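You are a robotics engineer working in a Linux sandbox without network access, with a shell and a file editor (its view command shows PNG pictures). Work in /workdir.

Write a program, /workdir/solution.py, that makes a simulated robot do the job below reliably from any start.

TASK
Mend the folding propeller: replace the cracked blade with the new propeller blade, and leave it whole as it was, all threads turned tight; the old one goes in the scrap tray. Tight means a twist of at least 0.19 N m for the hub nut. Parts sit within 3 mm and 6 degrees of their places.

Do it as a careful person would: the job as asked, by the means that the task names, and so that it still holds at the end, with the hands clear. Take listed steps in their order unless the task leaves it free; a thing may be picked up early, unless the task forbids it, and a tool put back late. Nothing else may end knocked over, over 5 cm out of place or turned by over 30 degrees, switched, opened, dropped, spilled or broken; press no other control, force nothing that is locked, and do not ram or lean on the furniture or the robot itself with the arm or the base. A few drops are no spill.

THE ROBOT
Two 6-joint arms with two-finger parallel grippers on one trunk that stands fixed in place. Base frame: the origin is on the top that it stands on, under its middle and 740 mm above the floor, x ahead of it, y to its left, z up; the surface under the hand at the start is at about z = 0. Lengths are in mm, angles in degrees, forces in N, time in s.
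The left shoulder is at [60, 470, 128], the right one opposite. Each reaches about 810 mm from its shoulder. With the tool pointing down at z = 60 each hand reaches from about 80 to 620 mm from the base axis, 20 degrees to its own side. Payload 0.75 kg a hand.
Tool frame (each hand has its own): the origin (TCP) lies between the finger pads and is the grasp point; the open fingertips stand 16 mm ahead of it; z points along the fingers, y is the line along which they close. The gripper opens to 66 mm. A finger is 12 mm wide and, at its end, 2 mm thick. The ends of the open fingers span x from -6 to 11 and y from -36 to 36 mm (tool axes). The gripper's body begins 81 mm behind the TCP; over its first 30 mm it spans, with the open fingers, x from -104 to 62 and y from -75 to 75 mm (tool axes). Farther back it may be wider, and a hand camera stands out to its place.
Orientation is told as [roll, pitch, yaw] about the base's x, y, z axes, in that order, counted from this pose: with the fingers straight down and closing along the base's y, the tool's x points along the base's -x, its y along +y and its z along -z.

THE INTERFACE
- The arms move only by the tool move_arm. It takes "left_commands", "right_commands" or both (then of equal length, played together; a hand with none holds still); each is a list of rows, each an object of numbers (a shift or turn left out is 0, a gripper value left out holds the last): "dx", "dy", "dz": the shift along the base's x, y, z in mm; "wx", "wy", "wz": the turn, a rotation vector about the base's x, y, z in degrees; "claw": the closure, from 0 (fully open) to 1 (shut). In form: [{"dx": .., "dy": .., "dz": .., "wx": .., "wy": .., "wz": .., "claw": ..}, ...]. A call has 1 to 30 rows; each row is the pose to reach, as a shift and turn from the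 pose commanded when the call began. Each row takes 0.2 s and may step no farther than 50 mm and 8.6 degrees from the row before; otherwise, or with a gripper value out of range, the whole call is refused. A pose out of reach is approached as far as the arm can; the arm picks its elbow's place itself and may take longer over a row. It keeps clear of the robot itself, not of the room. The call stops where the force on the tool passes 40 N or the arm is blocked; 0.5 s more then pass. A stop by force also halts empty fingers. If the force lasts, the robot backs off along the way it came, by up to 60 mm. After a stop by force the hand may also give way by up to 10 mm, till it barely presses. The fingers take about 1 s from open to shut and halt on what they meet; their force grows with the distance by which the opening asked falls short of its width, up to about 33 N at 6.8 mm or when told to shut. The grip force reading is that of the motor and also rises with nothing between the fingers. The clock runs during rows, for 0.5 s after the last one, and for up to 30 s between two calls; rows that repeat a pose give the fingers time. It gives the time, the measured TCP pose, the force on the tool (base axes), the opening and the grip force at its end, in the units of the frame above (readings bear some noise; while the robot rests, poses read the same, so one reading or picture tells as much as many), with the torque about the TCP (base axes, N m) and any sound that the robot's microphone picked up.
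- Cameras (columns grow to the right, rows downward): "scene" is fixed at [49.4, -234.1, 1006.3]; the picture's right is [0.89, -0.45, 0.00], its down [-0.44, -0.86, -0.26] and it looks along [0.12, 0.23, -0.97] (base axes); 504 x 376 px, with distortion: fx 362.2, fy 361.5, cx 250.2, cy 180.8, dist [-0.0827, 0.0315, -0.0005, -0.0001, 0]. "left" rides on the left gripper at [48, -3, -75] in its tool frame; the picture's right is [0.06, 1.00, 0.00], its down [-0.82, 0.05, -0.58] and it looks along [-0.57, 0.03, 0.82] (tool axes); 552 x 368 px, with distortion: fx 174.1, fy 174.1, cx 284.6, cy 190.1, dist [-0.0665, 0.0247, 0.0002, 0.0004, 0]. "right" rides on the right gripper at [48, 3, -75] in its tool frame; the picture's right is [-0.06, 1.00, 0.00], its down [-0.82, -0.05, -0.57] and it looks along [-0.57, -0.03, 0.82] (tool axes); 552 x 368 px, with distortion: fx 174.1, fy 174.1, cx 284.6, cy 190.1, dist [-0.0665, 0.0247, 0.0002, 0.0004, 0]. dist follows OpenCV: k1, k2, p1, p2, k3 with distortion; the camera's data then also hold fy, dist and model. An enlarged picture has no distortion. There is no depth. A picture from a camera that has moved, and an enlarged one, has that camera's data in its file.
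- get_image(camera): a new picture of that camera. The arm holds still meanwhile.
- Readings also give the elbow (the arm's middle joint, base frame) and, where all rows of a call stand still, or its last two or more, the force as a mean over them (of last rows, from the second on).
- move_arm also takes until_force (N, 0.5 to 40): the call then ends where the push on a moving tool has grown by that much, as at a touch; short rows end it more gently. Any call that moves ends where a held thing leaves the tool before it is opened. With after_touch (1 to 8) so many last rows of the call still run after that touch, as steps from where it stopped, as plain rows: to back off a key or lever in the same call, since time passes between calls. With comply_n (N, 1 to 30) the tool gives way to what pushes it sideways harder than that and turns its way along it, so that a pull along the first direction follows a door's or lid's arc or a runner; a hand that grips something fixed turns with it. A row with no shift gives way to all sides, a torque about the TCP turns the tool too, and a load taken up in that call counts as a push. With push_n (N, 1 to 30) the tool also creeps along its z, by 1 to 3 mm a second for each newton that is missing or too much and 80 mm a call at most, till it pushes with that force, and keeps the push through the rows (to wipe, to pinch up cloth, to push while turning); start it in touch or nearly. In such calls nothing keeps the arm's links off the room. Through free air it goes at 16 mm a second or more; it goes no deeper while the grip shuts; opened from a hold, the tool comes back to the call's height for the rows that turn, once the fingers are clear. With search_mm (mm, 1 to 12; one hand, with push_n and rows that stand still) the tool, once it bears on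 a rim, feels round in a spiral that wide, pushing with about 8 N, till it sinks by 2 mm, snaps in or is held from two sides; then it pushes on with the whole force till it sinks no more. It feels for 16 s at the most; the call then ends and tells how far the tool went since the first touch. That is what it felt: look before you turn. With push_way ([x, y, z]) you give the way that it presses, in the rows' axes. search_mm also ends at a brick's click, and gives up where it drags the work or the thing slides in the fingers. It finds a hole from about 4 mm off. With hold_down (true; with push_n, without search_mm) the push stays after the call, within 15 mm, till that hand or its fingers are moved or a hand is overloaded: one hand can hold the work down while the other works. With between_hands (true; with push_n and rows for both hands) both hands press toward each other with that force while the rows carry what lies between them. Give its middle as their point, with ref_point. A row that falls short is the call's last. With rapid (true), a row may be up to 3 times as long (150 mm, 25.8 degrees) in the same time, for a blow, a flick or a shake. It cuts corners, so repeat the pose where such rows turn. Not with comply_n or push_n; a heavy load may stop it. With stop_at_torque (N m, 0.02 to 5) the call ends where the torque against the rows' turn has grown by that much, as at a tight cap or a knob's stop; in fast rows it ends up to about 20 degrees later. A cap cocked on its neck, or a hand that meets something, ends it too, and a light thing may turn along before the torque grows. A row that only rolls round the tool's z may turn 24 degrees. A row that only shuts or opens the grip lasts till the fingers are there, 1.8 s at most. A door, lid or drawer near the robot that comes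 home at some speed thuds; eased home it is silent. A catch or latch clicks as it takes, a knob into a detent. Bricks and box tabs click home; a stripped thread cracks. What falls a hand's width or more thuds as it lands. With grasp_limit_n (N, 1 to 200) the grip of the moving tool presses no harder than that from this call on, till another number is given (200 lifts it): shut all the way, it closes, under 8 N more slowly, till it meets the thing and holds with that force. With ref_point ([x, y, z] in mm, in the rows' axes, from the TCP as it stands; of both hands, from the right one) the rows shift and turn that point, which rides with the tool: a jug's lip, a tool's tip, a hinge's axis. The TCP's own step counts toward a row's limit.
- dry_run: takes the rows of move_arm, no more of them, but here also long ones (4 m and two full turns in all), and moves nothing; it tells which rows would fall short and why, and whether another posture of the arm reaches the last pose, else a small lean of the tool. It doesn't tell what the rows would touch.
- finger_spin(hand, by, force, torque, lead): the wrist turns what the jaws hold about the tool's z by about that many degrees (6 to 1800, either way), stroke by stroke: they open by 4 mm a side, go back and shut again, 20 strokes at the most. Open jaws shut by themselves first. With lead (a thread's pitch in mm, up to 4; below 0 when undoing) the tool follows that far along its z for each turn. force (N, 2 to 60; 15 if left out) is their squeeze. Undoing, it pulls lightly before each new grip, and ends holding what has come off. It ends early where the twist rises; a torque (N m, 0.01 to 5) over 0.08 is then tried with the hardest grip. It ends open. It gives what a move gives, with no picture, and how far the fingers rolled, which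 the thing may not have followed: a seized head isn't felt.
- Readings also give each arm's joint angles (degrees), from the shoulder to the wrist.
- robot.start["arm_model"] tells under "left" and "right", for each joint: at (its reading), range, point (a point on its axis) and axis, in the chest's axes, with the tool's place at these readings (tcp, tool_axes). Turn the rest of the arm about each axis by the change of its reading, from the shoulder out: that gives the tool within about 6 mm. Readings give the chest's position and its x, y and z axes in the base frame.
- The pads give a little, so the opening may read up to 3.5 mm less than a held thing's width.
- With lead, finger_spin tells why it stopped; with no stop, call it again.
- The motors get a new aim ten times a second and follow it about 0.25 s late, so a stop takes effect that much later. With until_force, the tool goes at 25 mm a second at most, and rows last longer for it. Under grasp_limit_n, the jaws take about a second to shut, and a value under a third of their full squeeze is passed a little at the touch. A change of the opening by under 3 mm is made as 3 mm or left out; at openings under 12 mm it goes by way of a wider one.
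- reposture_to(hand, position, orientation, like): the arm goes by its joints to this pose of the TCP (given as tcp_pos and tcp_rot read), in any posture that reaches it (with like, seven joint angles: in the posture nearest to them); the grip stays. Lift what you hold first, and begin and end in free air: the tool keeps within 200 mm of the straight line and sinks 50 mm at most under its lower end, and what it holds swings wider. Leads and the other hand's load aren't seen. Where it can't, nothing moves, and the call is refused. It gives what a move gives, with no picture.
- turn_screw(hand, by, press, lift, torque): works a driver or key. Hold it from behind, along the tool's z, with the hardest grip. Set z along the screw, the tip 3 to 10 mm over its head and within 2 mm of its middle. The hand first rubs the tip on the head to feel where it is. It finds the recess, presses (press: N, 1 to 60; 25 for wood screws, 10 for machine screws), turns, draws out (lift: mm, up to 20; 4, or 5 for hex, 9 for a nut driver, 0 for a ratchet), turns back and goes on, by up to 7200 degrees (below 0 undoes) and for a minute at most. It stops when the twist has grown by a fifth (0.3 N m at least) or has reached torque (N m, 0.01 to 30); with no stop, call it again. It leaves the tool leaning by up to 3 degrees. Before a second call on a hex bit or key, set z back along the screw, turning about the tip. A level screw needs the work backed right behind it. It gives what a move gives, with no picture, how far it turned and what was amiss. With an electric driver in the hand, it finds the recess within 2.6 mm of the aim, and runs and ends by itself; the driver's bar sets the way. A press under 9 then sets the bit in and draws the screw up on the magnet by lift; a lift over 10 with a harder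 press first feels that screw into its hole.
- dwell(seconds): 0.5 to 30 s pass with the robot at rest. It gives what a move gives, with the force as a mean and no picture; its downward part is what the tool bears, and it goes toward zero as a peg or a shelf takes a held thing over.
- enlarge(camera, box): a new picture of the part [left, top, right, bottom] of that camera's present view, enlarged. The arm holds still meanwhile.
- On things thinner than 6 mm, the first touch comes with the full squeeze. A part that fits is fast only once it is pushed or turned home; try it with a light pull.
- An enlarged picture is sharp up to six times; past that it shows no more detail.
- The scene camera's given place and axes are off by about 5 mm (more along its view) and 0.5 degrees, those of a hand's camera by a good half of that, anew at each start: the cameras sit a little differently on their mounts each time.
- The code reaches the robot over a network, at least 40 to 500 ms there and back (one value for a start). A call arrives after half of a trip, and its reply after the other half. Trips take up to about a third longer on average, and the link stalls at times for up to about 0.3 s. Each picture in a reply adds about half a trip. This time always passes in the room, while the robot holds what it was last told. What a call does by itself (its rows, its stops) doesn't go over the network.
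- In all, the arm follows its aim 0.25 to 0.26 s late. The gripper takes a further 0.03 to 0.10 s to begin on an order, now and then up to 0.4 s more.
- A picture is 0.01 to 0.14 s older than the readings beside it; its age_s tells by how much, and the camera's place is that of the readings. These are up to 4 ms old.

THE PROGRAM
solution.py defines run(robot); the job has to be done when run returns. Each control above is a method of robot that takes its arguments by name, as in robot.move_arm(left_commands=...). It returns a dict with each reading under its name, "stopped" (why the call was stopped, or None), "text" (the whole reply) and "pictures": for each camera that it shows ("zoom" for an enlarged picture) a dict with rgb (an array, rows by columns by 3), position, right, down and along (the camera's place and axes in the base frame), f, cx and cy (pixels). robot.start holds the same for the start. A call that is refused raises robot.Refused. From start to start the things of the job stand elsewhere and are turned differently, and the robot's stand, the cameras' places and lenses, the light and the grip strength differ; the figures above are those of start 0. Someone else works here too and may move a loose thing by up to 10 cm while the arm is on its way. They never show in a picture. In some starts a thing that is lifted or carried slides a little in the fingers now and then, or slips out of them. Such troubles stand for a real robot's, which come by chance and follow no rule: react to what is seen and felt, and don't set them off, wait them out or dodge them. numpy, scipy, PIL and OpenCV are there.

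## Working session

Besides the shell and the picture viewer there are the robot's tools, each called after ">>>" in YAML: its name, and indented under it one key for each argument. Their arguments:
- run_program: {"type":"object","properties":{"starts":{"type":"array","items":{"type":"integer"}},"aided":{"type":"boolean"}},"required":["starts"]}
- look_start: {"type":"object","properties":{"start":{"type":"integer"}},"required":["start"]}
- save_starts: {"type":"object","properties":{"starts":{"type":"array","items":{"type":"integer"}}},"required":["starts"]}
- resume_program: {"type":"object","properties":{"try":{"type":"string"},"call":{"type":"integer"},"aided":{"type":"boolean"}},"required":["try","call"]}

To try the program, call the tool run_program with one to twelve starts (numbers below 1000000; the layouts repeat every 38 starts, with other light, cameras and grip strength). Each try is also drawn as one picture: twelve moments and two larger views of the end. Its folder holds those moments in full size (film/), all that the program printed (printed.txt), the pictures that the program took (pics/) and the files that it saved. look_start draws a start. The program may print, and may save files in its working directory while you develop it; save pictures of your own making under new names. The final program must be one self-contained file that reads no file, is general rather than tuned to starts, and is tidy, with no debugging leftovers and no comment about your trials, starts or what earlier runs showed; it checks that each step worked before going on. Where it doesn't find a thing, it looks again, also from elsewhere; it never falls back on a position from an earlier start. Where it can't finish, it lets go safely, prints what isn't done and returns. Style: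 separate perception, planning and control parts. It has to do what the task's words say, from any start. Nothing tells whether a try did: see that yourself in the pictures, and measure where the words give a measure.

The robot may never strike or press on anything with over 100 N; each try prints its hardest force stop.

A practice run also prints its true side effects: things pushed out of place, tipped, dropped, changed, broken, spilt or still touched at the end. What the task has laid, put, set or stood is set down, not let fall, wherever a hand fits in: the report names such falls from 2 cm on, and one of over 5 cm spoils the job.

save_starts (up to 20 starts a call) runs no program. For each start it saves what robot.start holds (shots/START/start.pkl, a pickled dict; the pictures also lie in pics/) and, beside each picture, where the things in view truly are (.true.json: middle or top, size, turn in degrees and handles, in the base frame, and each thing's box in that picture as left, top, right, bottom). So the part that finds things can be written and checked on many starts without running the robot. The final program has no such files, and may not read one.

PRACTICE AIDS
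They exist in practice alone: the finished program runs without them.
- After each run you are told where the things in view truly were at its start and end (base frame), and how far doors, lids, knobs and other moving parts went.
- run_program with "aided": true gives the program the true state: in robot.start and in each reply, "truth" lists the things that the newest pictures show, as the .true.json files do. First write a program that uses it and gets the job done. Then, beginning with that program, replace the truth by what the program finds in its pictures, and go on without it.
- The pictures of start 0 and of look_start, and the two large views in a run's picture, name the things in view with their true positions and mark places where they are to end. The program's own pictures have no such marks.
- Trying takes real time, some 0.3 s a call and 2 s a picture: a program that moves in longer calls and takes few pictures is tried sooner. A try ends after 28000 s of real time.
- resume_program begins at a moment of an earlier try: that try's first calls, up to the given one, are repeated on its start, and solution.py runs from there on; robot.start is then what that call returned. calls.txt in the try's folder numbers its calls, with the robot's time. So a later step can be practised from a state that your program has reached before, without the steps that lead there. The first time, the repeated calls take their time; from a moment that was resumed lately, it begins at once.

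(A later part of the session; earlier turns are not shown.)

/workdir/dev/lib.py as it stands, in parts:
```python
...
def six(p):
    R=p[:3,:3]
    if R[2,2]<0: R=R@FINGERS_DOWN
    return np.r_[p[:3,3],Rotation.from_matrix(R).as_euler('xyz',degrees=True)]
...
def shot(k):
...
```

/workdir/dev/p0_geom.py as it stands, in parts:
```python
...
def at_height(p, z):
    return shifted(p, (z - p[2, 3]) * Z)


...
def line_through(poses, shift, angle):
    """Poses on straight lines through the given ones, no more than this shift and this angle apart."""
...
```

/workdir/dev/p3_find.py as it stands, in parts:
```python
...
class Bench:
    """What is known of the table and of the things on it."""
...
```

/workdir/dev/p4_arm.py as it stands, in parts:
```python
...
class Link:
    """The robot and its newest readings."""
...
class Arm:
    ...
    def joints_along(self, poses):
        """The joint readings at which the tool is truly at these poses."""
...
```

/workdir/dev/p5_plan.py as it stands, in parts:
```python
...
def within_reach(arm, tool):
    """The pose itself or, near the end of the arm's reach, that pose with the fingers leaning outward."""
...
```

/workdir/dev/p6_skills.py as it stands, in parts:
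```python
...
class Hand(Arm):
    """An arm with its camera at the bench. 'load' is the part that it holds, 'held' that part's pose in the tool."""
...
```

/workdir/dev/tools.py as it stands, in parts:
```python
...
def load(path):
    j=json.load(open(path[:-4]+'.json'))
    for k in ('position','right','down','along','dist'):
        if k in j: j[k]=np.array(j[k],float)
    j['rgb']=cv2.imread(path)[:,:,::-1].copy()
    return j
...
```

>>> run_program:
  starts: [20,21,22,23,24,25,26,27,29,30,31,32]
  aided: true

```text
start 20: the program ran to its end; ended at 41 s after 41 calls; force stops 0; side effects: none; picture: runs/027_start20/film.png
truly, at the start (base frame, mm): propeller blade middle [187.0, 342.0, 28.0], turned 17.0 degrees; propeller blade middle [215.0, 153.0, 49.0], turned 90.0 degrees; clamp bar middle [215.0, 50.0, 57.0], turned -90.0 degrees; spinner middle [215.0, 50.0, 85.0], turned -90.0 degrees; cracked blade middle [215.0, -53.0, 49.0], turned -90.0 degrees; scrap tray top [219.0, -286.0, 4.0], turned -105.0 degrees; leaflet middle [468.0, 44.0, 133.0], turned -104.0 degrees; blade rest middle [185.0, 342.0, 12.0], turned -73.0 degrees; parts bin middle [550.0, 390.0, 30.0], turned -90.0 degrees; scrap tray middle [219.0, -286.0, 14.0], turned -105.0 degrees; field case middle [570.0, -380.0, 38.0], turned -90.0 degrees; copper link middle [-20.0, -150.0, 8.0], turned -90.0 degrees
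truly, at the end (base frame, mm): propeller blade middle [187.0, 342.0, 28.0], turned 17.0 degrees; propeller blade middle [215.0, 153.0, 49.0], turned 90.0 degrees; clamp bar middle [215.0, 50.0, 57.0], turned -90.0 degrees; spinner middle [215.0, 50.0, 85.0], turned -90.0 degrees; cracked blade middle [215.0, -53.0, 49.0], turned -90.0 degrees; scrap tray top [219.0, -286.0, 4.0], turned -105.0 degrees; leaflet middle [468.0, 44.0, 133.0], turned -104.0 degrees; blade rest middle [185.0, 342.0, 12.0], turned -73.0 degrees; scrap tray middle [219.0, -286.0, 14.0], turned -105.0 degrees; parts bin middle [550.0, 390.0, 30.0], turned -90.0 degrees; parts bin middle [550.0, 560.0, 30.0], turned -90.0 degrees; field case middle [570.0, -380.0, 38.0], turned -90.0 degrees; copper link middle [-20.0, -150.0, 8.0], turned -90.0 degrees
Could not look the propeller over: the right hand cannot reach [351. -68. 234.].
Could not look the propeller over: the right hand cannot reach [351. -68. 235.].
Could not look the propeller over: the right hand cannot reach [352. -67. 229.].
Could not look the propeller over: the right hand cannot reach [353. -66. 228.].
Could not look the propeller over: the right hand cannot reach [353. -66. 228.].
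Could not clear the hands: the right hand cannot reach [353. -67. 228.].
Could not clear the hands: the right hand cannot reach [353. -66. 228.].
Could not clear the hands: the right hand cannot reach [353. -66. 228.].
Could not clear the hands: the right hand cannot reach [353. -66. 228.].
Could not clear the hands: the right hand cannot reach [353. -66. 228.].
Not done: look the propeller over; take the spinner off; take the hub nut off; take the clamp bar off; put the cracked blade in the scrap tray; fit the new blade; fit the clamp bar; start the hub nut; turn the hub nut tight; press the spinner on.

start 21: the program ran to its end; ended at 824 s after 485 calls; force stops 0; side effects: none; picture: runs/027_start21/film.png
truly, at the start (base frame, mm): propeller blade middle [201.0, 331.0, 28.0], turned 24.0 degrees; propeller blade middle [165.0, 103.0, 49.0], turned 90.0 degrees; clamp bar middle [165.0, 0.0, 57.0], turned -90.0 degrees; spinner middle [165.0, 0.0, 85.0], turned -90.0 degrees; cracked blade middle [165.0, -103.0, 49.0], turned -90.0 degrees; scrap tray top [169.0, -260.0, 4.0], turned -78.0 degrees; leaflet middle [434.0, 3.0, 133.0], turned -82.0 degrees; blade rest middle [199.0, 331.0, 12.0], turned -66.0 degrees; scrap tray middle [169.0, -260.0, 14.0], turned -78.0 degrees; parts bin middle [500.0, 340.0, 30.0], turned -90.0 degrees
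truly, at the end (base frame, mm): propeller blade middle [165.0, -103.0, 49.0], turned -90.0 degrees; propeller blade middle [165.0, 103.0, 49.0], turned 90.0 degrees; clamp bar middle [165.0, 0.0, 57.0], turned -90.0 degrees; spinner middle [165.0, 0.0, 85.0], turned -91.0 degrees; cracked blade middle [168.0, -257.0, 8.0], turned -168.0 degrees; scrap tray top [169.0, -260.0, 4.0], turned -78.0 degrees; field case middle [520.0, -430.0, 38.0], turned -90.0 degrees; parts bin middle [500.0, 510.0, 30.0], turned -90.0 degrees; blade rest middle [200.0, 331.0, 12.0], turned -66.0 degrees; parts bin middle [500.0, 340.0, 30.0], turned -90.0 degrees; scrap tray middle [169.0, -260.0, 14.0], turned -78.0 degrees
Could not take the spinner off: the held thing left the tool.
Could not fit the new blade: the held thing left the tool.
The propeller is mended.

start 22: the program ran to its end; ended at 718 s after 500 calls; force stops 1, the hardest at 54 N; side effects: none; picture: runs/027_start22/film.png
truly, at the start (base frame, mm): propeller blade middle [167.0, 231.0, 28.0], turned -15.0 degrees; propeller blade middle [215.0, 53.0, 49.0], turned 90.0 degrees; clamp bar middle [215.0, -50.0, 57.0], turned -90.0 degrees; spinner middle [215.0, -50.0, 85.0], turned -90.0 degrees; cracked blade middle [215.0, -153.0, 49.0], turned -90.0 degrees; scrap tray top [295.0, -371.0, 4.0], turned -61.0 degrees; leaflet middle [574.0, -17.0, 133.0], turned -101.0 degrees; scrap tray middle [295.0, -371.0, 14.0], turned -61.0 degrees; blade rest middle [165.0, 232.0, 12.0], turned -105.0 degrees; parts bin middle [550.0, 290.0, 30.0], turned -90.0 degrees; copper link middle [-20.0, -250.0, 8.0], turned -90.0 degrees
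truly, at the end (base frame, mm): propeller blade middle [215.0, -153.0, 49.0], turned -90.0 degrees; propeller blade middle [215.0, 53.0, 49.0], turned 90.0 degrees; clamp bar middle [215.0, -50.0, 57.0], turned -91.0 degrees; hub nut middle [215.0, -50.0, 69.0], turned -140.0 degrees; spinner middle [24.0, -86.0, 17.0], turned 22.0 degrees; cracked blade middle [293.0, -369.0, 8.0], turned -151.0 degrees; scrap tray top [295.0, -371.0, 4.0], turned -61.0 degrees; parts bin middle [550.0, 460.0, 30.0], turned -90.0 degrees; copper link middle [-20.0, -250.0, 8.0], turned -90.0 degrees; parts bin middle [550.0, 290.0, 30.0], turned -90.0 degrees; blade rest middle [165.0, 232.0, 12.0], turned -105.0 degrees
Could not take the hub nut off: the held thing left the tool.
Could not take the hub nut off: the right arm was stopped: stopped in row 14 (right hand): the force on the tool passed its limit at 54 N (the readings are from after the stop); the commanded pose is now the measured one.
Could not press the spinner on: the held thing left the tool.
Could not press the spinner on: the spinner is not where it was.
Could not press the spinner on: the spinner is not in the fingers.
While backing away: move_arm was refused: row 1 steps farther than a row can; nothing moved.
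Looking further: move_arm was refused: row 1 steps farther than a row can; nothing moved.
Could not press the spinner on: move_arm was refused: row 1 steps farther than a row can; nothing moved.
While backing away: move_arm was refused: row 1 steps farther than a row can; nothing moved.
Looking further: move_arm was refused: row 1 steps farther than a row can; nothing moved.
Could not press the spinner on: move_arm was refused: row 1 steps farther than a row can; nothing moved.
While backing away: move_arm was refused: row 1 steps farther than a row can; nothing moved.
Could not clear the hands: move_arm was refused: row 1 steps farther than a row can; nothing moved.
While backing away: the right hand cannot reach [ 29. -57. 129.].
Could not clear the hands: the right hand cannot reach [ 29. -57. 135.].
Could not clear the hands: the right hand cannot reach [ 295. -417.  257.].
Could not clear the hands: the right hand cannot reach [ 308. -434.  265.].
Could not clear the hands: the right hand cannot reach [ 315. -443.  269.].
Not done: press the spinner on.

start 23: the program ran to its end; ended at 633 s after 448 calls; force stops 0; side effects: none; picture: runs/027_start23/film.png
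truly, at the start (base frame, mm): propeller blade middle [210.0, 275.0, 28.0], turned 34.0 degrees; propeller blade middle [165.0, 103.0, 49.0], turned 90.0 degrees; clamp bar middle [165.0, 0.0, 57.0], turned -90.0 degrees; spinner middle [165.0, 0.0, 85.0], turned -90.0 degrees; cracked blade middle [165.0, -103.0, 49.0], turned -90.0 degrees; scrap tray top [151.0, -243.0, 4.0], turned -64.0 degrees; leaflet middle [517.0, 24.0, 133.0], turned -82.0 degrees; blade rest middle [208.0, 274.0, 12.0], turned -56.0 degrees; scrap tray middle [151.0, -243.0, 14.0], turned -64.0 degrees; parts bin middle [500.0, 340.0, 30.0], turned -90.0 degrees; field case middle [520.0, -430.0, 38.0], turned -90.0 degrees
truly, at the end (base frame, mm): propeller blade middle [165.0, -103.0, 49.0], turned -90.0 degrees; propeller blade middle [165.0, 103.0, 49.0], turned 90.0 degrees; clamp bar middle [166.0, -1.0, 57.0], turned -90.0 degrees; spinner middle [165.0, 0.0, 85.0], turned -89.0 degrees; cracked blade middle [149.0, -240.0, 8.0], turned -154.0 degrees; scrap tray top [151.0, -243.0, 4.0], turned -64.0 degrees; field case middle [520.0, -430.0, 38.0], turned -90.0 degrees; parts bin middle [500.0, 510.0, 30.0], turned -90.0 degrees; parts bin middle [500.0, 340.0, 30.0], turned -90.0 degrees; blade rest middle [208.0, 274.0, 12.0], turned -56.0 degrees; scrap tray middle [151.0, -243.0, 14.0], turned -64.0 degrees
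Could not take the hub nut off: the held thing left the tool.
Could not fit the new blade: the held thing left the tool.
The propeller is mended.

start 24: the program ran to its end; ended at 645 s after 502 calls; force stops 0; side effects: none; picture: runs/027_start24/film.png
truly, at the start (base frame, mm): propeller blade middle [227.0, 340.0, 28.0], turned 38.0 degrees; propeller blade middle [215.0, 153.0, 49.0], turned 90.0 degrees; clamp bar middle [215.0, 50.0, 57.0], turned -90.0 degrees; spinner middle [215.0, 50.0, 85.0], turned -90.0 degrees; cracked blade middle [215.0, -53.0, 49.0], turned -90.0 degrees; scrap tray top [202.0, -266.0, 4.0], turned -118.0 degrees; leaflet middle [554.0, 74.0, 133.0], turned -80.0 degrees; scrap tray middle [202.0, -266.0, 14.0], turned -118.0 degrees; blade rest middle [225.0, 339.0, 12.0], turned -52.0 degrees; field case middle [570.0, -380.0, 38.0], turned -90.0 degrees; parts bin middle [550.0, 390.0, 30.0], turned -90.0 degrees; copper link middle [-20.0, -150.0, 8.0], turned -90.0 degrees
truly, at the end (base frame, mm): propeller blade middle [215.0, -53.0, 49.0], turned -90.0 degrees; propeller blade middle [215.0, 153.0, 49.0], turned 90.0 degrees; clamp bar middle [215.0, 50.0, 57.0], turned -91.0 degrees; spinner middle [215.0, 50.0, 85.0], turned -90.0 degrees; cracked blade middle [206.0, -260.0, 8.0], turned -29.0 degrees; scrap tray top [202.0, -266.0, 4.0], turned -118.0 degrees; blade rest middle [225.0, 339.0, 12.0], turned -52.0 degrees; parts bin middle [550.0, 390.0, 30.0], turned -90.0 degrees; field case middle [570.0, -380.0, 38.0], turned -90.0 degrees; scrap tray middle [202.0, -266.0, 14.0], turned -118.0 degrees
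Could not take the clamp bar off: the held thing left the tool.
Could not fit the clamp bar: the left arm was stopped: stopped in row 5 (left hand): the held thing left the tool; the commanded pose is now the measured one.
Could not start the hub nut: the held thing left the tool.
The propeller is mended.

start 25: the program ran to its end; ended at 368 s after 218 calls; force stops 3, the hardest at 50 N; side effects: none; picture: runs/027_start25/film.png
truly, at the start (base frame, mm): propeller blade middle [163.0, 308.0, 28.0], turned 24.0 degrees; propeller blade middle [215.0, 103.0, 49.0], turned 90.0 degrees; clamp bar middle [215.0, 0.0, 57.0], turned -90.0 degrees; spinner middle [215.0, 0.0, 85.0], turned -90.0 degrees; cracked blade middle [215.0, -103.0, 49.0], turned -90.0 degrees; scrap tray top [202.0, -215.0, 4.0], turned -97.0 degrees; leaflet middle [558.0, 12.0, 133.0], turned -100.0 degrees; scrap tray middle [202.0, -215.0, 14.0], turned -97.0 degrees; blade rest middle [161.0, 308.0, 12.0], turned -66.0 degrees; copper link middle [-20.0, -200.0, 8.0], turned -90.0 degrees
truly, at the end (base frame, mm): propeller blade middle [163.0, 308.0, 28.0], turned 24.0 degrees; propeller blade middle [190.0, 98.0, 54.0], turned 109.0 degrees; clamp bar middle [272.0, 72.0, 5.0], turned -89.0 degrees; hub nut middle [127.0, 98.0, 8.0], turned 43.0 degrees; spinner middle [124.0, 20.0, 23.0], turned -90.0 degrees; cracked blade middle [215.0, -103.0, 49.0], turned -90.0 degrees; scrap tray top [202.0, -215.0, 4.0], turned -97.0 degrees; parts bin middle [550.0, 510.0, 30.0], turned -90.0 degrees; parts bin middle [550.0, 340.0, 30.0], turned -90.0 degrees; field case middle [570.0, -430.0, 38.0], turned -90.0 degrees; blade rest middle [161.0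, 308.0, 12.0], turned -66.0 degrees; scrap tray middle [202.0, -215.0, 14.0], turned -97.0 degrees
Could not take the clamp bar off: the held thing left the tool.
Could not take the clamp bar off: the clamp bar is not in the fingers.
Could not take the clamp bar off: the left arm was stopped: stopped in row 1 (left hand): the force on the tool passed its limit at 50 N (the readings are from after the stop); the commanded pose is now the measured one.
Could not take the clamp bar off: the left arm was stopped: stopped in row 1 (left hand): the force on the tool passed its limit at 49 N (the readings are from after the stop); the commanded pose is now the measured one.
Could not take the clamp bar off: the left arm was stopped: stopped in row 1 (left hand): the force on the tool passed its limit at 47 N (the readings are from after the stop); the commanded pose is now the measured one.
Not done: take the clamp bar off; put the cracked blade in the scrap tray; fit the new blade; fit the clamp bar; start the hub nut; turn the hub nut tight; press the spinner on.

start 26: the program ran to its end; ended at 683 s after 500 calls; force stops 0; side effects: none; picture: runs/027_start26/film.png
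truly, at the start (base frame, mm): propeller blade middle [247.0, 288.0, 28.0], turned 3.0 degrees; propeller blade middle [215.0, 153.0, 49.0], turned 90.0 degrees; clamp bar middle [215.0, 50.0, 57.0], turned -90.0 degrees; spinner middle [215.0, 50.0, 85.0], turned -90.0 degrees; cracked blade middle [215.0, -53.0, 49.0], turned -90.0 degrees; scrap tray top [305.0, -289.0, 4.0], turned -84.0 degrees; leaflet middle [514.0, 40.0, 133.0], turned -83.0 degrees; blade rest middle [245.0, 288.0, 12.0], turned -87.0 degrees; scrap tray middle [305.0, -289.0, 14.0], turned -84.0 degrees; parts bin middle [550.0, 390.0, 30.0], turned -90.0 degrees; field case middle [570.0, -380.0, 38.0], turned -90.0 degrees; copper link middle [-20.0, -150.0, 8.0], turned -90.0 degrees
truly, at the end (base frame, mm): propeller blade middle [215.0, -53.0, 49.0], turned -90.0 degrees; propeller blade middle [215.0, 152.0, 49.0], turned 90.0 degrees; clamp bar middle [215.0, 49.0, 57.0], turned -91.0 degrees; spinner middle [215.0, 50.0, 85.0], turned -93.0 degrees; cracked blade middle [299.0, -291.0, 8.0], turned 6.0 degrees; scrap tray top [306.0, -289.0, 4.0], turned -84.0 degrees; scrap tray middle [306.0, -289.0, 14.0], turned -84.0 degrees; parts bin middle [550.0, 390.0, 30.0], turned -90.0 degrees; parts bin middle [550.0, 560.0, 30.0], turned -90.0 degrees; blade rest middle [245.0, 288.0, 12.0], turned -87.0 degrees; field case middle [570.0, -380.0, 38.0], turned -90.0 degrees
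Could not put the cracked blade in the scrap tray: the held thing left the tool.
Could not fit the clamp bar: the held thing left the tool.
The propeller is mended.

start 27: the program ran to its end; ended at 664 s after 469 calls; force stops 2, the hardest at 43 N; side effects: none; picture: runs/027_start27/film.png
truly, at the start (base frame, mm): propeller blade middle [277.0, 382.0, 28.0], turned 5.0 degrees; propeller blade middle [215.0, 153.0, 49.0], turned 90.0 degrees; clamp bar middle [215.0, 50.0, 57.0], turned -90.0 degrees; spinner middle [215.0, 50.0, 85.0], turned -90.0 degrees; cracked blade middle [215.0, -53.0, 49.0], turned -90.0 degrees; scrap tray top [305.0, -270.0, 4.0], turned -82.0 degrees; leaflet middle [431.0, 50.0, 133.0], turned -102.0 degrees; blade rest middle [275.0, 382.0, 12.0], turned -85.0 degrees; scrap tray middle [305.0, -270.0, 14.0], turned -82.0 degrees; parts bin middle [550.0, 390.0, 30.0], turned -90.0 degrees; field case middle [570.0, -380.0, 38.0], turned -90.0 degrees; copper link middle [-20.0, -150.0, 8.0], turned -90.0 degrees; parts bin middle [550.0, 560.0, 30.0], turned -90.0 degrees
truly, at the end (base frame, mm): propeller blade middle [215.0, -53.0, 49.0], turned -90.0 degrees; propeller blade middle [215.0, 153.0, 49.0], turned 90.0 degrees; clamp bar middle [215.0, 50.0, 58.0], turned -90.0 degrees; hub nut middle [165.0, 62.0, 9.0], turned 42.0 degrees; spinner middle [104.0, 47.0, 23.0], turned -82.0 degrees; cracked blade middle [306.0, -260.0, 8.0], turned 8.0 degrees; scrap tray top [305.0, -264.0, 4.0], turned -83.0 degrees; blade rest middle [275.0, 382.0, 12.0], turned -85.0 degrees; scrap tray middle [305.0, -264.0, 14.0], turned -83.0 degrees; field case middle [570.0, -380.0, 38.0],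 turned -90.0 degrees; parts bin middle [550.0, 390.0, 30.0], turned -90.0 degrees; parts bin middle [550.0, 560.0, 30.0], turned -90.0 degrees
Could not put the cracked blade in the scrap tray: the held thing left the tool.
Could not put the cracked blade in the scrap tray: the right arm was stopped: stopped in row 1 (right hand): the force on the tool passed its limit at 40 N (the readings are from after the stop); the commanded pose is now the measured one.
Could not put the cracked blade in the scrap tray: the right arm was stopped: stopped in row 1 (right hand): the force on the tool passed its limit at 43 N (the readings are from after the stop); the commanded pose is now the measured one.
Could not put the cracked blade in the scrap tray: the cracked blade is not in the fingers.
Could not start the hub nut: the held thing left the tool.
Looking further: the hub nut is not where it was.
Could not start the hub nut: the hub nut is not where it was.
Looking further: the hub nut is not where it was.
Could not start the hub nut: the hub nut is not where it was.
Looking further: the hub nut is not where it was.
Could not start the hub nut: the hub nut is not where it was.
Could not start the hub nut: the hub nut is not where it was.
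Not done: start the hub nut; turn the hub nut tight; press the spinner on.

start 29: the program ran to its end; ended at 640 s after 451 calls; force stops 0; side effects: none; picture: runs/027_start29/film.png
truly, at the start (base frame, mm): propeller blade middle [146.0, 313.0, 28.0], turned 16.0 degrees; propeller blade middle [165.0, 153.0, 49.0], turned 90.0 degrees; clamp bar middle [165.0, 50.0, 57.0], turned -90.0 degrees; spinner middle [165.0, 50.0, 85.0], turned -90.0 degrees; cracked blade middle [165.0, -53.0, 49.0], turned -90.0 degrees; scrap tray top [245.0, -279.0, 4.0], turned -115.0 degrees; leaflet middle [514.0, 61.0, 133.0], turned -79.0 degrees; scrap tray middle [245.0, -279.0, 14.0], turned -115.0 degrees; blade rest middle [145.0, 313.0, 12.0], turned -74.0 degrees; parts bin middle [500.0, 390.0, 30.0], turned -90.0 degrees; field case middle [520.0, -380.0, 38.0], turned -90.0 degrees; parts bin middle [500.0, 560.0, 30.0], turned -90.0 degrees
truly, at the end (base frame, mm): propeller blade middle [165.0, -53.0, 49.0], turned -90.0 degrees; propeller blade middle [165.0, 153.0, 49.0], turned 90.0 degrees; clamp bar middle [165.0, 50.0, 57.0], turned 90.0 degrees; hub nut middle [165.0, 50.0, 69.0], turned -104.0 degrees; spinner middle [363.0, 86.0, 17.0], turned -60.0 degrees; cracked blade middle [250.0, -277.0, 8.0], turned -26.0 degrees; scrap tray top [245.0, -279.0, 4.0], turned -115.0 degrees; field case middle [520.0, -380.0, 38.0], turned -90.0 degrees; parts bin middle [500.0, 390.0, 30.0], turned -90.0 degrees; parts bin middle [500.0, 560.0, 30.0], turned -90.0 degrees; scrap tray middle [245.0, -279.0, 14.0], turned -115.0 degrees; blade rest middle [145.0, 313.0, 12.0], turned -74.0 degrees
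Could not take the clamp bar off: the left arm was stopped: stopped in row 4 (left hand): the held thing left the tool; the commanded pose is now the measured one.
Could not put the cracked blade in the scrap tray: the held thing left the tool.
Could not press the spinner on: the held thing left the tool.
Could not press the spinner on: no hand can reach the spinner.
Could not press the spinner on: no hand can reach the spinner.
Could not press the spinner on: no hand can reach the spinner.
Could not press the spinner on: no hand can reach the spinner.
Not done: press the spinner on.

start 30: the program ran to its end; ended at 183 s after 130 calls; force stops 3, the hardest at 47 N; side effects: none; picture: runs/027_start30/film.png
truly, at the start (base frame, mm): propeller blade middle [135.0, 251.0, 28.0], turned -5.0 degrees; propeller blade middle [165.0, 103.0, 49.0], turned 90.0 degrees; clamp bar middle [165.0, 0.0, 57.0], turned -90.0 degrees; spinner middle [165.0, 0.0, 85.0], turned -90.0 degrees; cracked blade middle [165.0, -103.0, 49.0], turned -90.0 degrees; scrap tray top [185.0, -233.0, 4.0], turned -71.0 degrees; leaflet middle [460.0, -9.0, 133.0], turned -91.0 degrees; scrap tray middle [185.0, -233.0, 14.0], turned -71.0 degrees; blade rest middle [133.0, 251.0, 12.0], turned -95.0 degrees; parts bin middle [500.0, 340.0, 30.0], turned -90.0 degrees; field case middle [520.0, -430.0, 38.0], turned -90.0 degrees
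truly, at the end (base frame, mm): propeller blade middle [135.0, 251.0, 28.0], turned -5.0 degrees; propeller blade middle [165.0, 103.0, 49.0], turned 90.0 degrees; clamp bar middle [165.0, 0.0, 57.0], turned -90.0 degrees; hub nut middle [165.0, 0.0, 69.0], turned -92.0 degrees; spinner middle [254.0, 29.0, 17.0], turned 89.0 degrees; cracked blade middle [165.0, -103.0, 49.0], turned -90.0 degrees; scrap tray top [185.0, -233.0, 4.0], turned -71.0 degrees; parts bin middle [500.0, 510.0, 30.0], turned -90.0 degrees; parts bin middle [500.0, 340.0, 30.0], turned -90.0 degrees; field case middle [520.0, -430.0, 38.0], turned -90.0 degrees; scrap tray middle [185.0, -233.0, 14.0], turned -71.0 degrees; blade rest middle [133.0, 251.0, 12.0], turned -95.0 degrees
Could not take the spinner off: the held thing left the tool.
Could not take the spinner off: the left arm was stopped: stopped in row 6 (left hand): the arm was blocked (hand on something outside); the commanded pose is now the measured one.
Could not take the spinner off: the left arm was stopped: stopped in row 1 (left hand): the force on the tool passed its limit at 47 N (the readings are from after the stop); the commanded pose is now the measured one.
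Could not take the spinner off: the left arm was stopped: stopped in row 1 (left hand): the force on the tool passed its limit at 40 N (the readings are from after the stop); the commanded pose is now the measured one.
Could not take the spinner off: the left arm was stopped: stopped in row 1 (left hand): the force on the tool passed its limit at 40 N (the readings are from after the stop); the commanded pose is now the measured one.
Not done: take the spinner off; take the hub nut off; take the clamp bar off; put the cracked blade in the scrap tray; fit the new blade; fit the clamp bar; start the hub nut; turn the hub nut tight; press the spinner on.

start 31: the program ran to its end; ended at 214 s after 146 calls; force stops 0; side effects: blade nut on the floor; picture: runs/027_start31/film.png
truly, at the start (base frame, mm): propeller blade middle [300.0, 375.0, 28.0], turned -26.0 degrees; propeller blade middle [215.0, 153.0, 49.0], turned 90.0 degrees; clamp bar middle [215.0, 50.0, 57.0], turned -90.0 degrees; spinner middle [215.0, 50.0, 85.0], turned -90.0 degrees; cracked blade middle [215.0, -53.0, 49.0], turned -90.0 degrees; scrap tray top [249.0, -296.0, 4.0], turned -98.0 degrees; leaflet middle [427.0, 45.0, 133.0], turned -86.0 degrees; blade rest middle [298.0, 375.0, 12.0], turned -116.0 degrees; parts bin middle [550.0, 390.0, 30.0], turned -90.0 degrees; scrap tray middle [249.0, -296.0, 14.0], turned -98.0 degrees; parts bin middle [550.0, 560.0, 30.0], turned -90.0 degrees
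truly, at the end (base frame, mm): propeller blade middle [300.0, 375.0, 28.0], turned -26.0 degrees; propeller blade middle [215.0, 153.0, 49.0], turned 90.0 degrees; clamp bar middle [215.0, 50.0, 58.0], turned -90.0 degrees; hub nut middle [-806.0, 881.0, -732.0], turned 46.0 degrees; spinner middle [126.0, 51.0, 23.0], turned -90.0 degrees; cracked blade middle [215.0, -53.0, 49.0], turned -90.0 degrees; scrap tray top [249.0, -296.0, 4.0], turned -98.0 degrees; parts bin middle [550.0, 390.0, 30.0], turned -90.0 degrees; scrap tray middle [249.0, -296.0, 14.0], turned -98.0 degrees; parts bin middle [550.0, 560.0, 30.0], turned -90.0 degrees; field case middle [570.0, -380.0, 38.0], turned -90.0 degrees; leaflet middle [427.0, 45.0, 133.0], turned -86.0 degrees; blade rest middle [298.0, 375.0, 12.0], turned -116.0 degrees
Could not take the hub nut off: the held thing left the tool.
Looking further: the hub nut is not where it was.
Could not take the hub nut off: the left hand cannot reach [656. 317. 155.].
Looking further: the left hand cannot reach [656. 317. 155.].
Could not take the hub nut off: the left hand cannot reach [656. 318. 155.].
Looking further: the left hand cannot reach [656. 318. 155.].
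Could not take the hub nut off: the hub nut is not where it was.
Looking further: the hub nut is not where it was.
Could not take the hub nut off: move_arm was refused: row 7 steps farther than a row can; nothing moved.
Could not clear the hands: move_arm was refused: row 7 steps farther than a row can; nothing moved.
Could not clear the hands: move_arm was refused: row 7 steps farther than a row can; nothing moved.
Could not clear the hands: move_arm was refused: row 6 steps farther than a row can; nothing moved.
Could not clear the hands: move_arm was refused: row 6 steps farther than a row can; nothing moved.
Could not clear the hands: move_arm was refused: row 6 steps farther than a row can; nothing moved.
Not done: take the hub nut off; take the clamp bar off; put the cracked blade in the scrap tray; fit the new blade; fit the clamp bar; start the hub nut; turn the hub nut tight; press the spinner on.

start 32: the program ran to its end; ended at 634 s after 492 calls; force stops 0; side effects: none; picture: runs/027_start32/film.png
truly, at the start (base frame, mm): propeller blade middle [277.0, 405.0, 28.0], turned 14.0 degrees; propeller blade middle [215.0, 203.0, 49.0], turned 90.0 degrees; clamp bar middle [215.0, 100.0, 57.0], turned -90.0 degrees; spinner middle [215.0, 100.0, 85.0], turned -90.0 degrees; cracked blade middle [215.0, -3.0, 49.0], turned -90.0 degrees; scrap tray top [196.0, -214.0, 4.0], turned -118.0 degrees; field case middle [570.0, -330.0, 38.0], turned -90.0 degrees; blade rest middle [275.0, 405.0, 12.0], turned -76.0 degrees; parts bin middle [550.0, 440.0, 30.0], turned -90.0 degrees; leaflet middle [525.0, 127.0, 133.0], turned -92.0 degrees; parts bin middle [550.0, 610.0, 30.0], turned -90.0 degrees; scrap tray middle [196.0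, -214.0, 14.0], turned -118.0 degrees
truly, at the end (base frame, mm): propeller blade middle [215.0, -3.0, 49.0], turned -90.0 degrees; propeller blade middle [215.0, 203.0, 49.0], turned 90.0 degrees; clamp bar middle [216.0, 100.0, 57.0], turned -90.0 degrees; spinner middle [215.0, 100.0, 85.0], turned -115.0 degrees; cracked blade middle [196.0, -210.0, 8.0], turned -29.0 degrees; scrap tray top [196.0, -214.0, 4.0], turned -118.0 degrees; blade rest middle [275.0, 405.0, 12.0], turned -76.0 degrees; parts bin middle [550.0, 440.0, 30.0], turned -90.0 degrees; parts bin middle [550.0, 610.0, 30.0], turned -90.0 degrees; field case middle [570.0, -330.0, 38.0], turned -90.0 degrees; scrap tray middle [196.0, -214.0, 14.0], turned -118.0 degrees; leaflet middle [525.0, 127.0, 133.0], turned -92.0 degrees
Could not take the clamp bar off: the held thing left the tool.
Could not take the clamp bar off: the left arm was stopped: stopped in row 5 (left hand): the held thing left the tool; the commanded pose is now the measured one.
Could not press the spinner on: the held thing left the tool.
The propeller is mended.
```

```bash
cd /workdir; for r in 24 29 32; do echo "== $r"; grep -B6 -A8 "STOPPED.*left the tool" runs/027_start$r/log.txt | grep -v "truth \(parts\|field\|scrap\|blade rest\|copper\|leaflet\)" | cut -c1-190; done; echo; head -12 runs/027_start20/log.txt | cut -c1-200
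```

```text
== 24
#237    fit [120.83 146.17  -0.24  -0.01   0.02  89.14] 1.00 203
#237    truth clamp bar [124.0, 150.0, 5.0] -90.00 0
#241 close clamp bar [121.62 146.4   -0.26   1.    -0.4  -90.86] [ 0.79  0.24 -0.03 -0.4  -0.99  0.  ] 0.96 388 [0.13 0.04 0.17 0.36 0.9  0.07]
#246 shut on clamp bar left [121.46 143.78  16.68   1.18  -0.7  -91.12] F [1.2, -5.4, 0.3] T [0.27, 0.05, 0.02] w 23.20 g 33.20 t 351.00
#249 load clamp bar [ 2.8   0.09 17.25 -0.1   0.56 -0.27] [-0.03  0.09  0.34 -0.27  0.26 -0.02] 0.76 246 [0.04 0.07 0.1  0.54 0.22 0.05]
#249    truth clamp bar [124.0, 149.0, 26.0] -90.00 1
#250 STOPPED move_arm stopped in row 5 (left hand): the held thing left the tool; the commanded pose is now the measured one
#251 TROUBLE the left arm was stopped: stopped in row 5 (left hand): the held thing left the tool; the commanded pose is now the measured one 356.00
#251    truth propeller blade [215.0, -53.0, 49.0] -90.00 0
#251    truth propeller blade [215.0, 153.0, 49.0] 90.00 0
#251    truth clamp bar [129.0, 149.0, 5.0] -86.00 0
#251    truth hub nut [303.0, 110.0, 8.0] 30.00 0
#251    truth spinner [125.0, 50.0, 23.0] -90.00 0
#251    truth cracked blade [206.0, -260.0, 8.0] -29.00 0
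== 29
#114 shut on clamp bar left [156.62  41.89  69.72  -0.05   0.22 -89.6 ] F [-2.0, 7.4, -0.4] T [-0.22, 0.03, 0.02] w 23.20 g 32.90 t 185.20
#115 lifted left [157.07  41.74 110.15   0.06   0.43 -89.34] F [1.2, -0.8, -8.4] T [-0.45, -0.02, 0.01] w 23.20 g 33.10 t 188.90
#117 load clamp bar [ 2.74 -0.01 17.42  0.23  0.43  0.06] [-0.19 -0.01  0.69  0.28  0.65 -0.08] 0.65 210 [0.04 0.07 0.13 0.51 0.25 0.06]
#117    truth clamp bar [164.0, 49.0, 98.0] -90.00 0
#117 bearing [-0.2  -0.17  0.09  0.11  0.15 -0.06] 0.76 350 [0.04 0.15 0.19 0.18 0.11 0.06]
#117 parking clamp bar [ 90.   140.     0.     0.     0.   -90.06] [246.58 185.29] 8.32
#118 STOPPED move_arm stopped in row 4 (left hand): the held thing left the tool; the commanded pose is now the measured one
#119 TROUBLE the left arm was stopped: stopped in row 4 (left hand): the held thing left the tool; the commanded pose is now the measured one 193.70
#119    truth propeller blade [146.0, 313.0, 28.0] 16.00 0
#119    truth propeller blade [165.0, 153.0, 49.0] 90.00 0
#119    truth clamp bar [292.0, 83.0, 5.0] 4.00 0
#119    truth hub nut [75.0, 148.0, 8.0] -58.00 0
#119    truth spinner [314.0, 115.0, 23.0] -107.00 0
#119    truth cracked blade [165.0, -53.0, 49.0] -90.00 0
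== 32
#126    truth clamp bar [93.0, 165.0, 5.0] 173.00 0
#130 close clamp bar [ 81.2  163.22  -0.28   0.78   1.52  -6.63] [ 0.19  0.53  0.56  0.06 -0.1   0.05] 0.94 382 [0.06 0.09 0.18 0.69 0.38 0.07]
#134 shut on clamp bar left [ 84.66 162.55  17.13   0.42   1.76  -6.39] F [-2.1, -1.5, -0.3] T [0.09, -0.07, -0.01] w 23.20 g 33.00 t 196.70
#137 load clamp bar [ 2.96  0.12 17.49 -0.25 -0.46  0.22] [-0.01  0.12 -0.02  0.12 -0.21 -0.01] 0.88 283 [0.04 0.06 0.1  0.45 0.19 0.05]
#137    truth clamp bar [93.0, 162.0, 28.0] 173.00 1
#137 parking clamp bar [-90.   100.     0.     0.     0.   -90.22] [113.25 199.28] 6.73
#138 STOPPED move_arm stopped in row 5 (left hand): the held thing left the tool; the commanded pose is now the measured one
#139 TROUBLE the left arm was stopped: stopped in row 5 (left hand): the held thing left the tool; the commanded pose is now the measured one 202.40
#139    truth propeller blade [277.0, 405.0, 28.0] 14.00 0
#139    truth propeller blade [215.0, 203.0, 49.0] 90.00 0
#139    truth clamp bar [94.0, 115.0, 5.0] -153.00 180
#139    truth spinner [135.0, 58.0, 23.0] -110.00 0
#139    truth cracked blade [215.0, -3.0, 49.0] -90.00 0

#0 drops 20 [('spinner', 1, 'lift', 1), ('clamp bar', 2, 'carry', 0.5)]
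#0 ===== look the propeller over 0.00
#5 TROUBLE the right hand cannot reach [351. -68. 234.] 7.00
#5    truth propeller blade [187.0, 342.0, 28.0] 17.00 0
#5    truth propeller blade [215.0, 153.0, 49.0] 90.00 0
#5    truth clamp bar [215.0, 50.0, 57.0] -90.00 0
#5    truth spinner [215.0, 50.0, 85.0] -90.00 0
#5    truth cracked blade [215.0, -53.0, 49.0] -90.00 0
#5    truth leaflet [468.0, 44.0, 133.0] -104.00 0
#5    truth blade rest [185.0, 342.0, 12.0] -73.00 0
#5    truth parts bin [550.0, 390.0, 30.0] -90.00 0
#5    truth parts bin [550.0, 560.0, 30.0] -90.00 0
```

```bash
cd /workdir; cat > dev/slips.py <<'E'
import pickle,sys,glob,numpy as np
np.set_printoptions(precision=1,suppress=True,linewidth=200)
for D in sys.argv[1:]:
    R=pickle.load(open(f'/workdir/runs/{D}/rec.pkl','rb'))
    for n,(name,kw,r) in enumerate(R):
        if r.get('stopped') and 'left the tool' in r['stopped']:
            side='left' if 'left_commands' in kw else 'right'
            print(D,n,side)
            for m in range(n-9,n+1):
                nm,k,q=R[m]
                if f'{side}_tcp_pos' in q: print('   ',m,nm,len(k.get(side+'_commands',[])),np.array(q[side+'_tcp_pos']),q[side+'_gripper_width'],q['time'], k.get('grasp_limit_n',''))
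E
python3 dev/slips.py 021_start0 021_start2 027_start24 027_start29 027_start32
```

```text
021_start0 182 left
    175 move_arm 3 [141.7 264.4  56.8] 38.2 263.7 
    176 move_arm 5 [141.5 265.9  45. ] 38.2 265.3 
    177 move_arm 1 [141.  265.8  44.7] 38.2 266.1 
    178 move_arm 2 [140.9 265.9  44.7] 16.6 267.4 200
    179 move_arm 5 [141.2 265.8  66.9] 16.6 269.0 
    182 move_arm 27 [147.4 234.7 134.8] 0.0 271.6 
021_start2 145 right
    136 move_arm 3 [167.1 -42.3  73. ] 36.1 233.2 
    137 move_arm 4 [165.5 -43.   60. ] 36.1 234.9 
    138 move_arm 1 [166.8 -43.6  61. ] 36.1 236.1 
    139 move_arm 1 [165.5 -43.2  62.9] 36.1 237.0 
    140 move_arm 1 [165.6 -42.2  62.7] 36.1 238.0 
    141 move_arm 2 [166.1 -43.   62.7] 17.9 239.6 200
    142 move_arm 8 [166.2 -43.5  79.6] 17.9 242.0 
    145 move_arm 21 [170.1 -48.1 134.5] 0.0 245.4 
027_start24 250 left
    242 move_arm 3 [128.1 146.9  26.8] 43.6 346.6 
    243 move_arm 4 [129.1 146.3  16.5] 43.6 348.0 
    244 move_arm 1 [128.4 147.5  15.1] 43.6 348.8 
    245 move_arm 1 [128.5 148.2  14.6] 43.6 349.6 
    246 move_arm 2 [128.5 148.1  14.8] 23.2 351.0 200
    247 move_arm 5 [129.1 147.8  36.2] 23.2 352.7 
    250 move_arm 12 [131.  148.2 134.2] 0.0 355.1 
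027_start29 118 left
    111 move_arm 3 [162.2  46.4  88.7] 41.8 181.6 
    112 move_arm 4 [161.1  45.4  76.4] 41.8 183.0 
    113 move_arm 1 [161.2  45.5  76.3] 41.8 183.8 
    114 move_arm 2 [161.3  45.2  76.5] 23.2 185.2 200
    115 move_arm 15 [161.3  45.5 116.8] 23.2 188.9 
    118 move_arm 14 [190.8  93.3 141.8] 0.0 192.8 
027_start32 138 left
    131 move_arm 3 [ 85.7 152.   31.8] 44.0 193.1 
    132 move_arm 4 [ 85.8 152.1  19.7] 44.0 194.5 
    133 move_arm 1 [ 85.5 151.9  19.8] 44.0 195.3 
    134 move_arm 2 [ 85.6 151.7  19.9] 23.2 196.7 200
    135 move_arm 5 [ 85.6 149.2  43.3] 23.2 198.3 
    138 move_arm 23 [ 86.1 152.9 139.4] 0.0 201.6 
```

```bash
cd /workdir; cat > /tmp/a.py <<'E'
exec(open('/workdir/dev/lib.py').read())
class R: pass
for k in range(100):
    s,T=shot(k); r=R(); r.start=s; L=Link.__new__(Link); L.readings=s
    for side in('left','right'):
        h=Hand(L,side,Bench()); j=h.joints
        ends=[within_reach(h, at_height(p, max(p[2, 3], 135))) for p in (h.pose, h.rest_pose)]
        try: P=np.array(h.joints_along(line_through([h.pose,*ends],25,6)[1:])); e=P[:,2].min(); st=np.abs(np.diff(P,axis=0)).max()
        except Trouble as t: e=-1; st=0
        if e<25 or st>12: print(k,side,six(h.pose),j,e,st)
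print(h.chain.range,h.chain.at,h.chain.axes,h.chain.points,sep='\n')
E
python3 /tmp/a.py; grep -v truth runs/027_start22/log.txt | tail -42 | cut -c1-170
```

```text
20 right [351.42 -45.81 239.3   -1.19   0.88   0.2 ] [ 55.5  48.   11.    0.1 122.5  55.3] -1 0
26 right [350.  -57.8 246.6  -0.7   0.5   0. ] [ 54.87  37.93  28.83   0.05 114.13  54.84] 28.825220395941976 14.510793547349252
29 right [349.2 -58.9 246.7  -0.6   0.5   0.1] [ 54.85  37.02  30.5    0.11 113.3   54.74] 30.50191046238993 13.728763551250097
33 left [349.2  62.2 246.9   0.7   0.5  -0.1] [ 54.63  35.84  32.58   0.05 112.46  54.5 ] 32.57957110014474 12.804267962106643
41 right [286.3 -47.9 280.7  -0.7   0.3   0.1] [ 61.83  32.69  31.21  -0.03 116.87  61.66] 31.214578115241054 13.759237966273282
48 left [351.3  48.9 245.7   0.8   0.5  -0.1] [ 55.34  44.64  16.29  -0.01 120.04  55.18] 31.54756123210496 13.329918867549168
71 left [349.8  60.4 247.    0.7   0.4  -0.1] [ 54.76  36.61  31.2   -0.04 113.02  54.59] 31.20181799407146 13.404929498739172
76 left [350.3  58.8 249.8   0.2   0.1  -0. ] [ 54.8   37.07  29.7    0.   113.47  54.75] 29.70153164579386 14.032391693793041
86 left [350.   57.8 245.8   0.8   0.6  -0.1] [ 54.84  37.9   29.08   0.07 114.05  54.72] 29.07632918353217 14.415205648341601
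88 right [350.8 -49.4 246.4  -0.6   0.5   0.2] [ 55.33  43.39  18.61   0.12 118.81  55.14] 18.608467465970975 20.835103386596735
[[-175.  175.]
 [-104.   70.]
 [   2.  178.]
 [-175.  175.]
 [-105.  126.]
 [-175.  175.]]
[51.58 16.05 64.91  0.05 99.85 51.52]
[[ 0.    0.    1.  ]
 [-0.78  0.62  0.  ]
 [-0.78  0.62  0.  ]
 [ 0.61  0.77  0.16]
 [-0.78  0.62  0.  ]
 [-0.01 -0.01 -1.  ]]
[[  60.2 -470.    79.9]
 [  60.2 -470.   127.9]
 [ 147.3 -360.2  399.8]
 [ 270.  -205.4  431.2]
 [ 331.4 -128.   446.9]
 [ 330.4 -129.1  342.1]]
#442 grip spinner right [ 2.5  0.  26.   0.   0.   0. ] [ 15.34 -88.56   3.93  -6.21  -7.26 135.13] 10.17
#445 find spinner [0.9, 0.83, 0.61, 0.59, 0.58, 0.57, 0.54, 0.49, 0.48]
#445    fit [  21.93 -107.85   29.19   -1.68    6.73    0.  ] 0.31 55
#445    fit [  16.62 -103.92   23.53   -1.16   13.13    0.03] 0.30 51
#445 TROUBLE the spinner is not where it was 653.50
#452 find spinner [0.9, 0.87, 0.65, 0.62, 0.59, 0.59, 0.58, 0.54, 0.52]
#452    fit [  16.52 -101.42   44.25    3.     11.62   -0.02] 0.51 86
#452    fit [  16.2  -101.46   40.44    1.91   10.58   -0.  ] 0.33 56
#452 grip spinner right [ 2.5  0.  26.   0.   0.   0. ] [  16.52 -101.42   44.25   10.41    6.     45.77] 7.83
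#455 find spinner [0.83, 0.79, 0.64, 0.64, 0.55, 0.53, 0.51, 0.51, 0.45]
#455    fit [  6.02 -98.87  29.5    2.46  -0.78  -0.  ] 0.46 79
#455    fit [  1.04 -95.34   1.21  -6.72  37.14   1.32] 0.77 141
#455    fit [ 25.19 -84.98 -30.74   0.75  -6.04   0.  ] 0.72 123
#455    fit [  4.9  -97.19  45.1    2.73   2.66   0.  ] 0.61 103
#455 grip spinner right [ 2.5  0.  26.   0.   0.   0. ] [  1.04 -95.34   1.21  18.56  33.37  43.75] 7.58
#458 find spinner [0.82, 0.79, 0.59, 0.52, 0.52, 0.5, 0.48, 0.43, 0.38]
#458    fit [ 20.31 -88.88   3.95   6.95 -17.34   0.03] 0.52 78
#458    fit [ 20.43 -88.95   4.27   6.71 -18.     0.04] 0.54 81
#458 grip spinner right [ 2.5  0.  26.   0.   0.   0. ] [ 20.43 -88.95   4.27  -7.59 -17.65  44.61] 14.05
#461 find spinner [0.72, 0.62, 0.62, 0.6, 0.54, 0.53, 0.53, 0.52, 0.46]
#461    fit [ 40.33 -89.34  53.99  -2.73 -35.93   0.06] 0.18 33
#461    fit [  3.68 -93.55  14.9    8.45 -14.53  -0.04] 0.61 95
#461    fit [ 50.9  -63.92  50.13  -0.86   1.39  -0.  ] 0.03 6
#461    fit [  3.73 -93.42  15.     8.16 -14.31   0.09] 0.62 96
#465 close spinner [  4.68 -88.05  16.71  -0.66 -24.38  47.01] [ 0.95  5.36  1.71  8.69 -3.25  2.06] 0.49 158 [0.18 0.2  0.39 0.8  0.58 2.3 ]
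#473 shut on spinner right [ -2.05 -95.14  41.19  -0.2  -24.72  47.01] F [-1.3, 3.7, 0.2] T [-0.13, -0.06, -0.06] w 1.10 g 31.70 t 691.20
#473 TROUBLE the spinner is not in the fingers 691.20
#476 REFUSED move_arm row 1 steps farther than a row can; nothing moved
#477 REFUSED move_arm row 1 steps farther than a row can; nothing moved
#477 REFUSED move_arm row 1 steps farther than a row can; nothing moved
#477 TROUBLE move_arm was refused: row 1 steps farther than a row can; nothing moved 697.00
#479 REFUSED move_arm row 1 steps farther than a row can; nothing moved
#480 REFUSED move_arm row 1 steps farther than a row can; nothing moved
#480 REFUSED move_arm row 1 steps farther than a row can; nothing moved
#480 TROUBLE move_arm was refused: row 1 steps farther than a row can; nothing moved 700.90
#482 REFUSED move_arm row 1 steps farther than a row can; nothing moved
#482 REFUSED move_arm row 1 steps farther than a row can; nothing moved
#482 TROUBLE move_arm was refused: row 1 steps farther than a row can; nothing moved 703.60
#484 TROUBLE the right hand cannot reach [ 29. -57. 135.] 706.20
#486 TROUBLE the right hand cannot reach [ 295. -417.  257.] 711.30
#488 TROUBLE the right hand cannot reach [ 308. -434.  265.] 713.60
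#490 TROUBLE the right hand cannot reach [ 315. -443.  269.] 715.90
```

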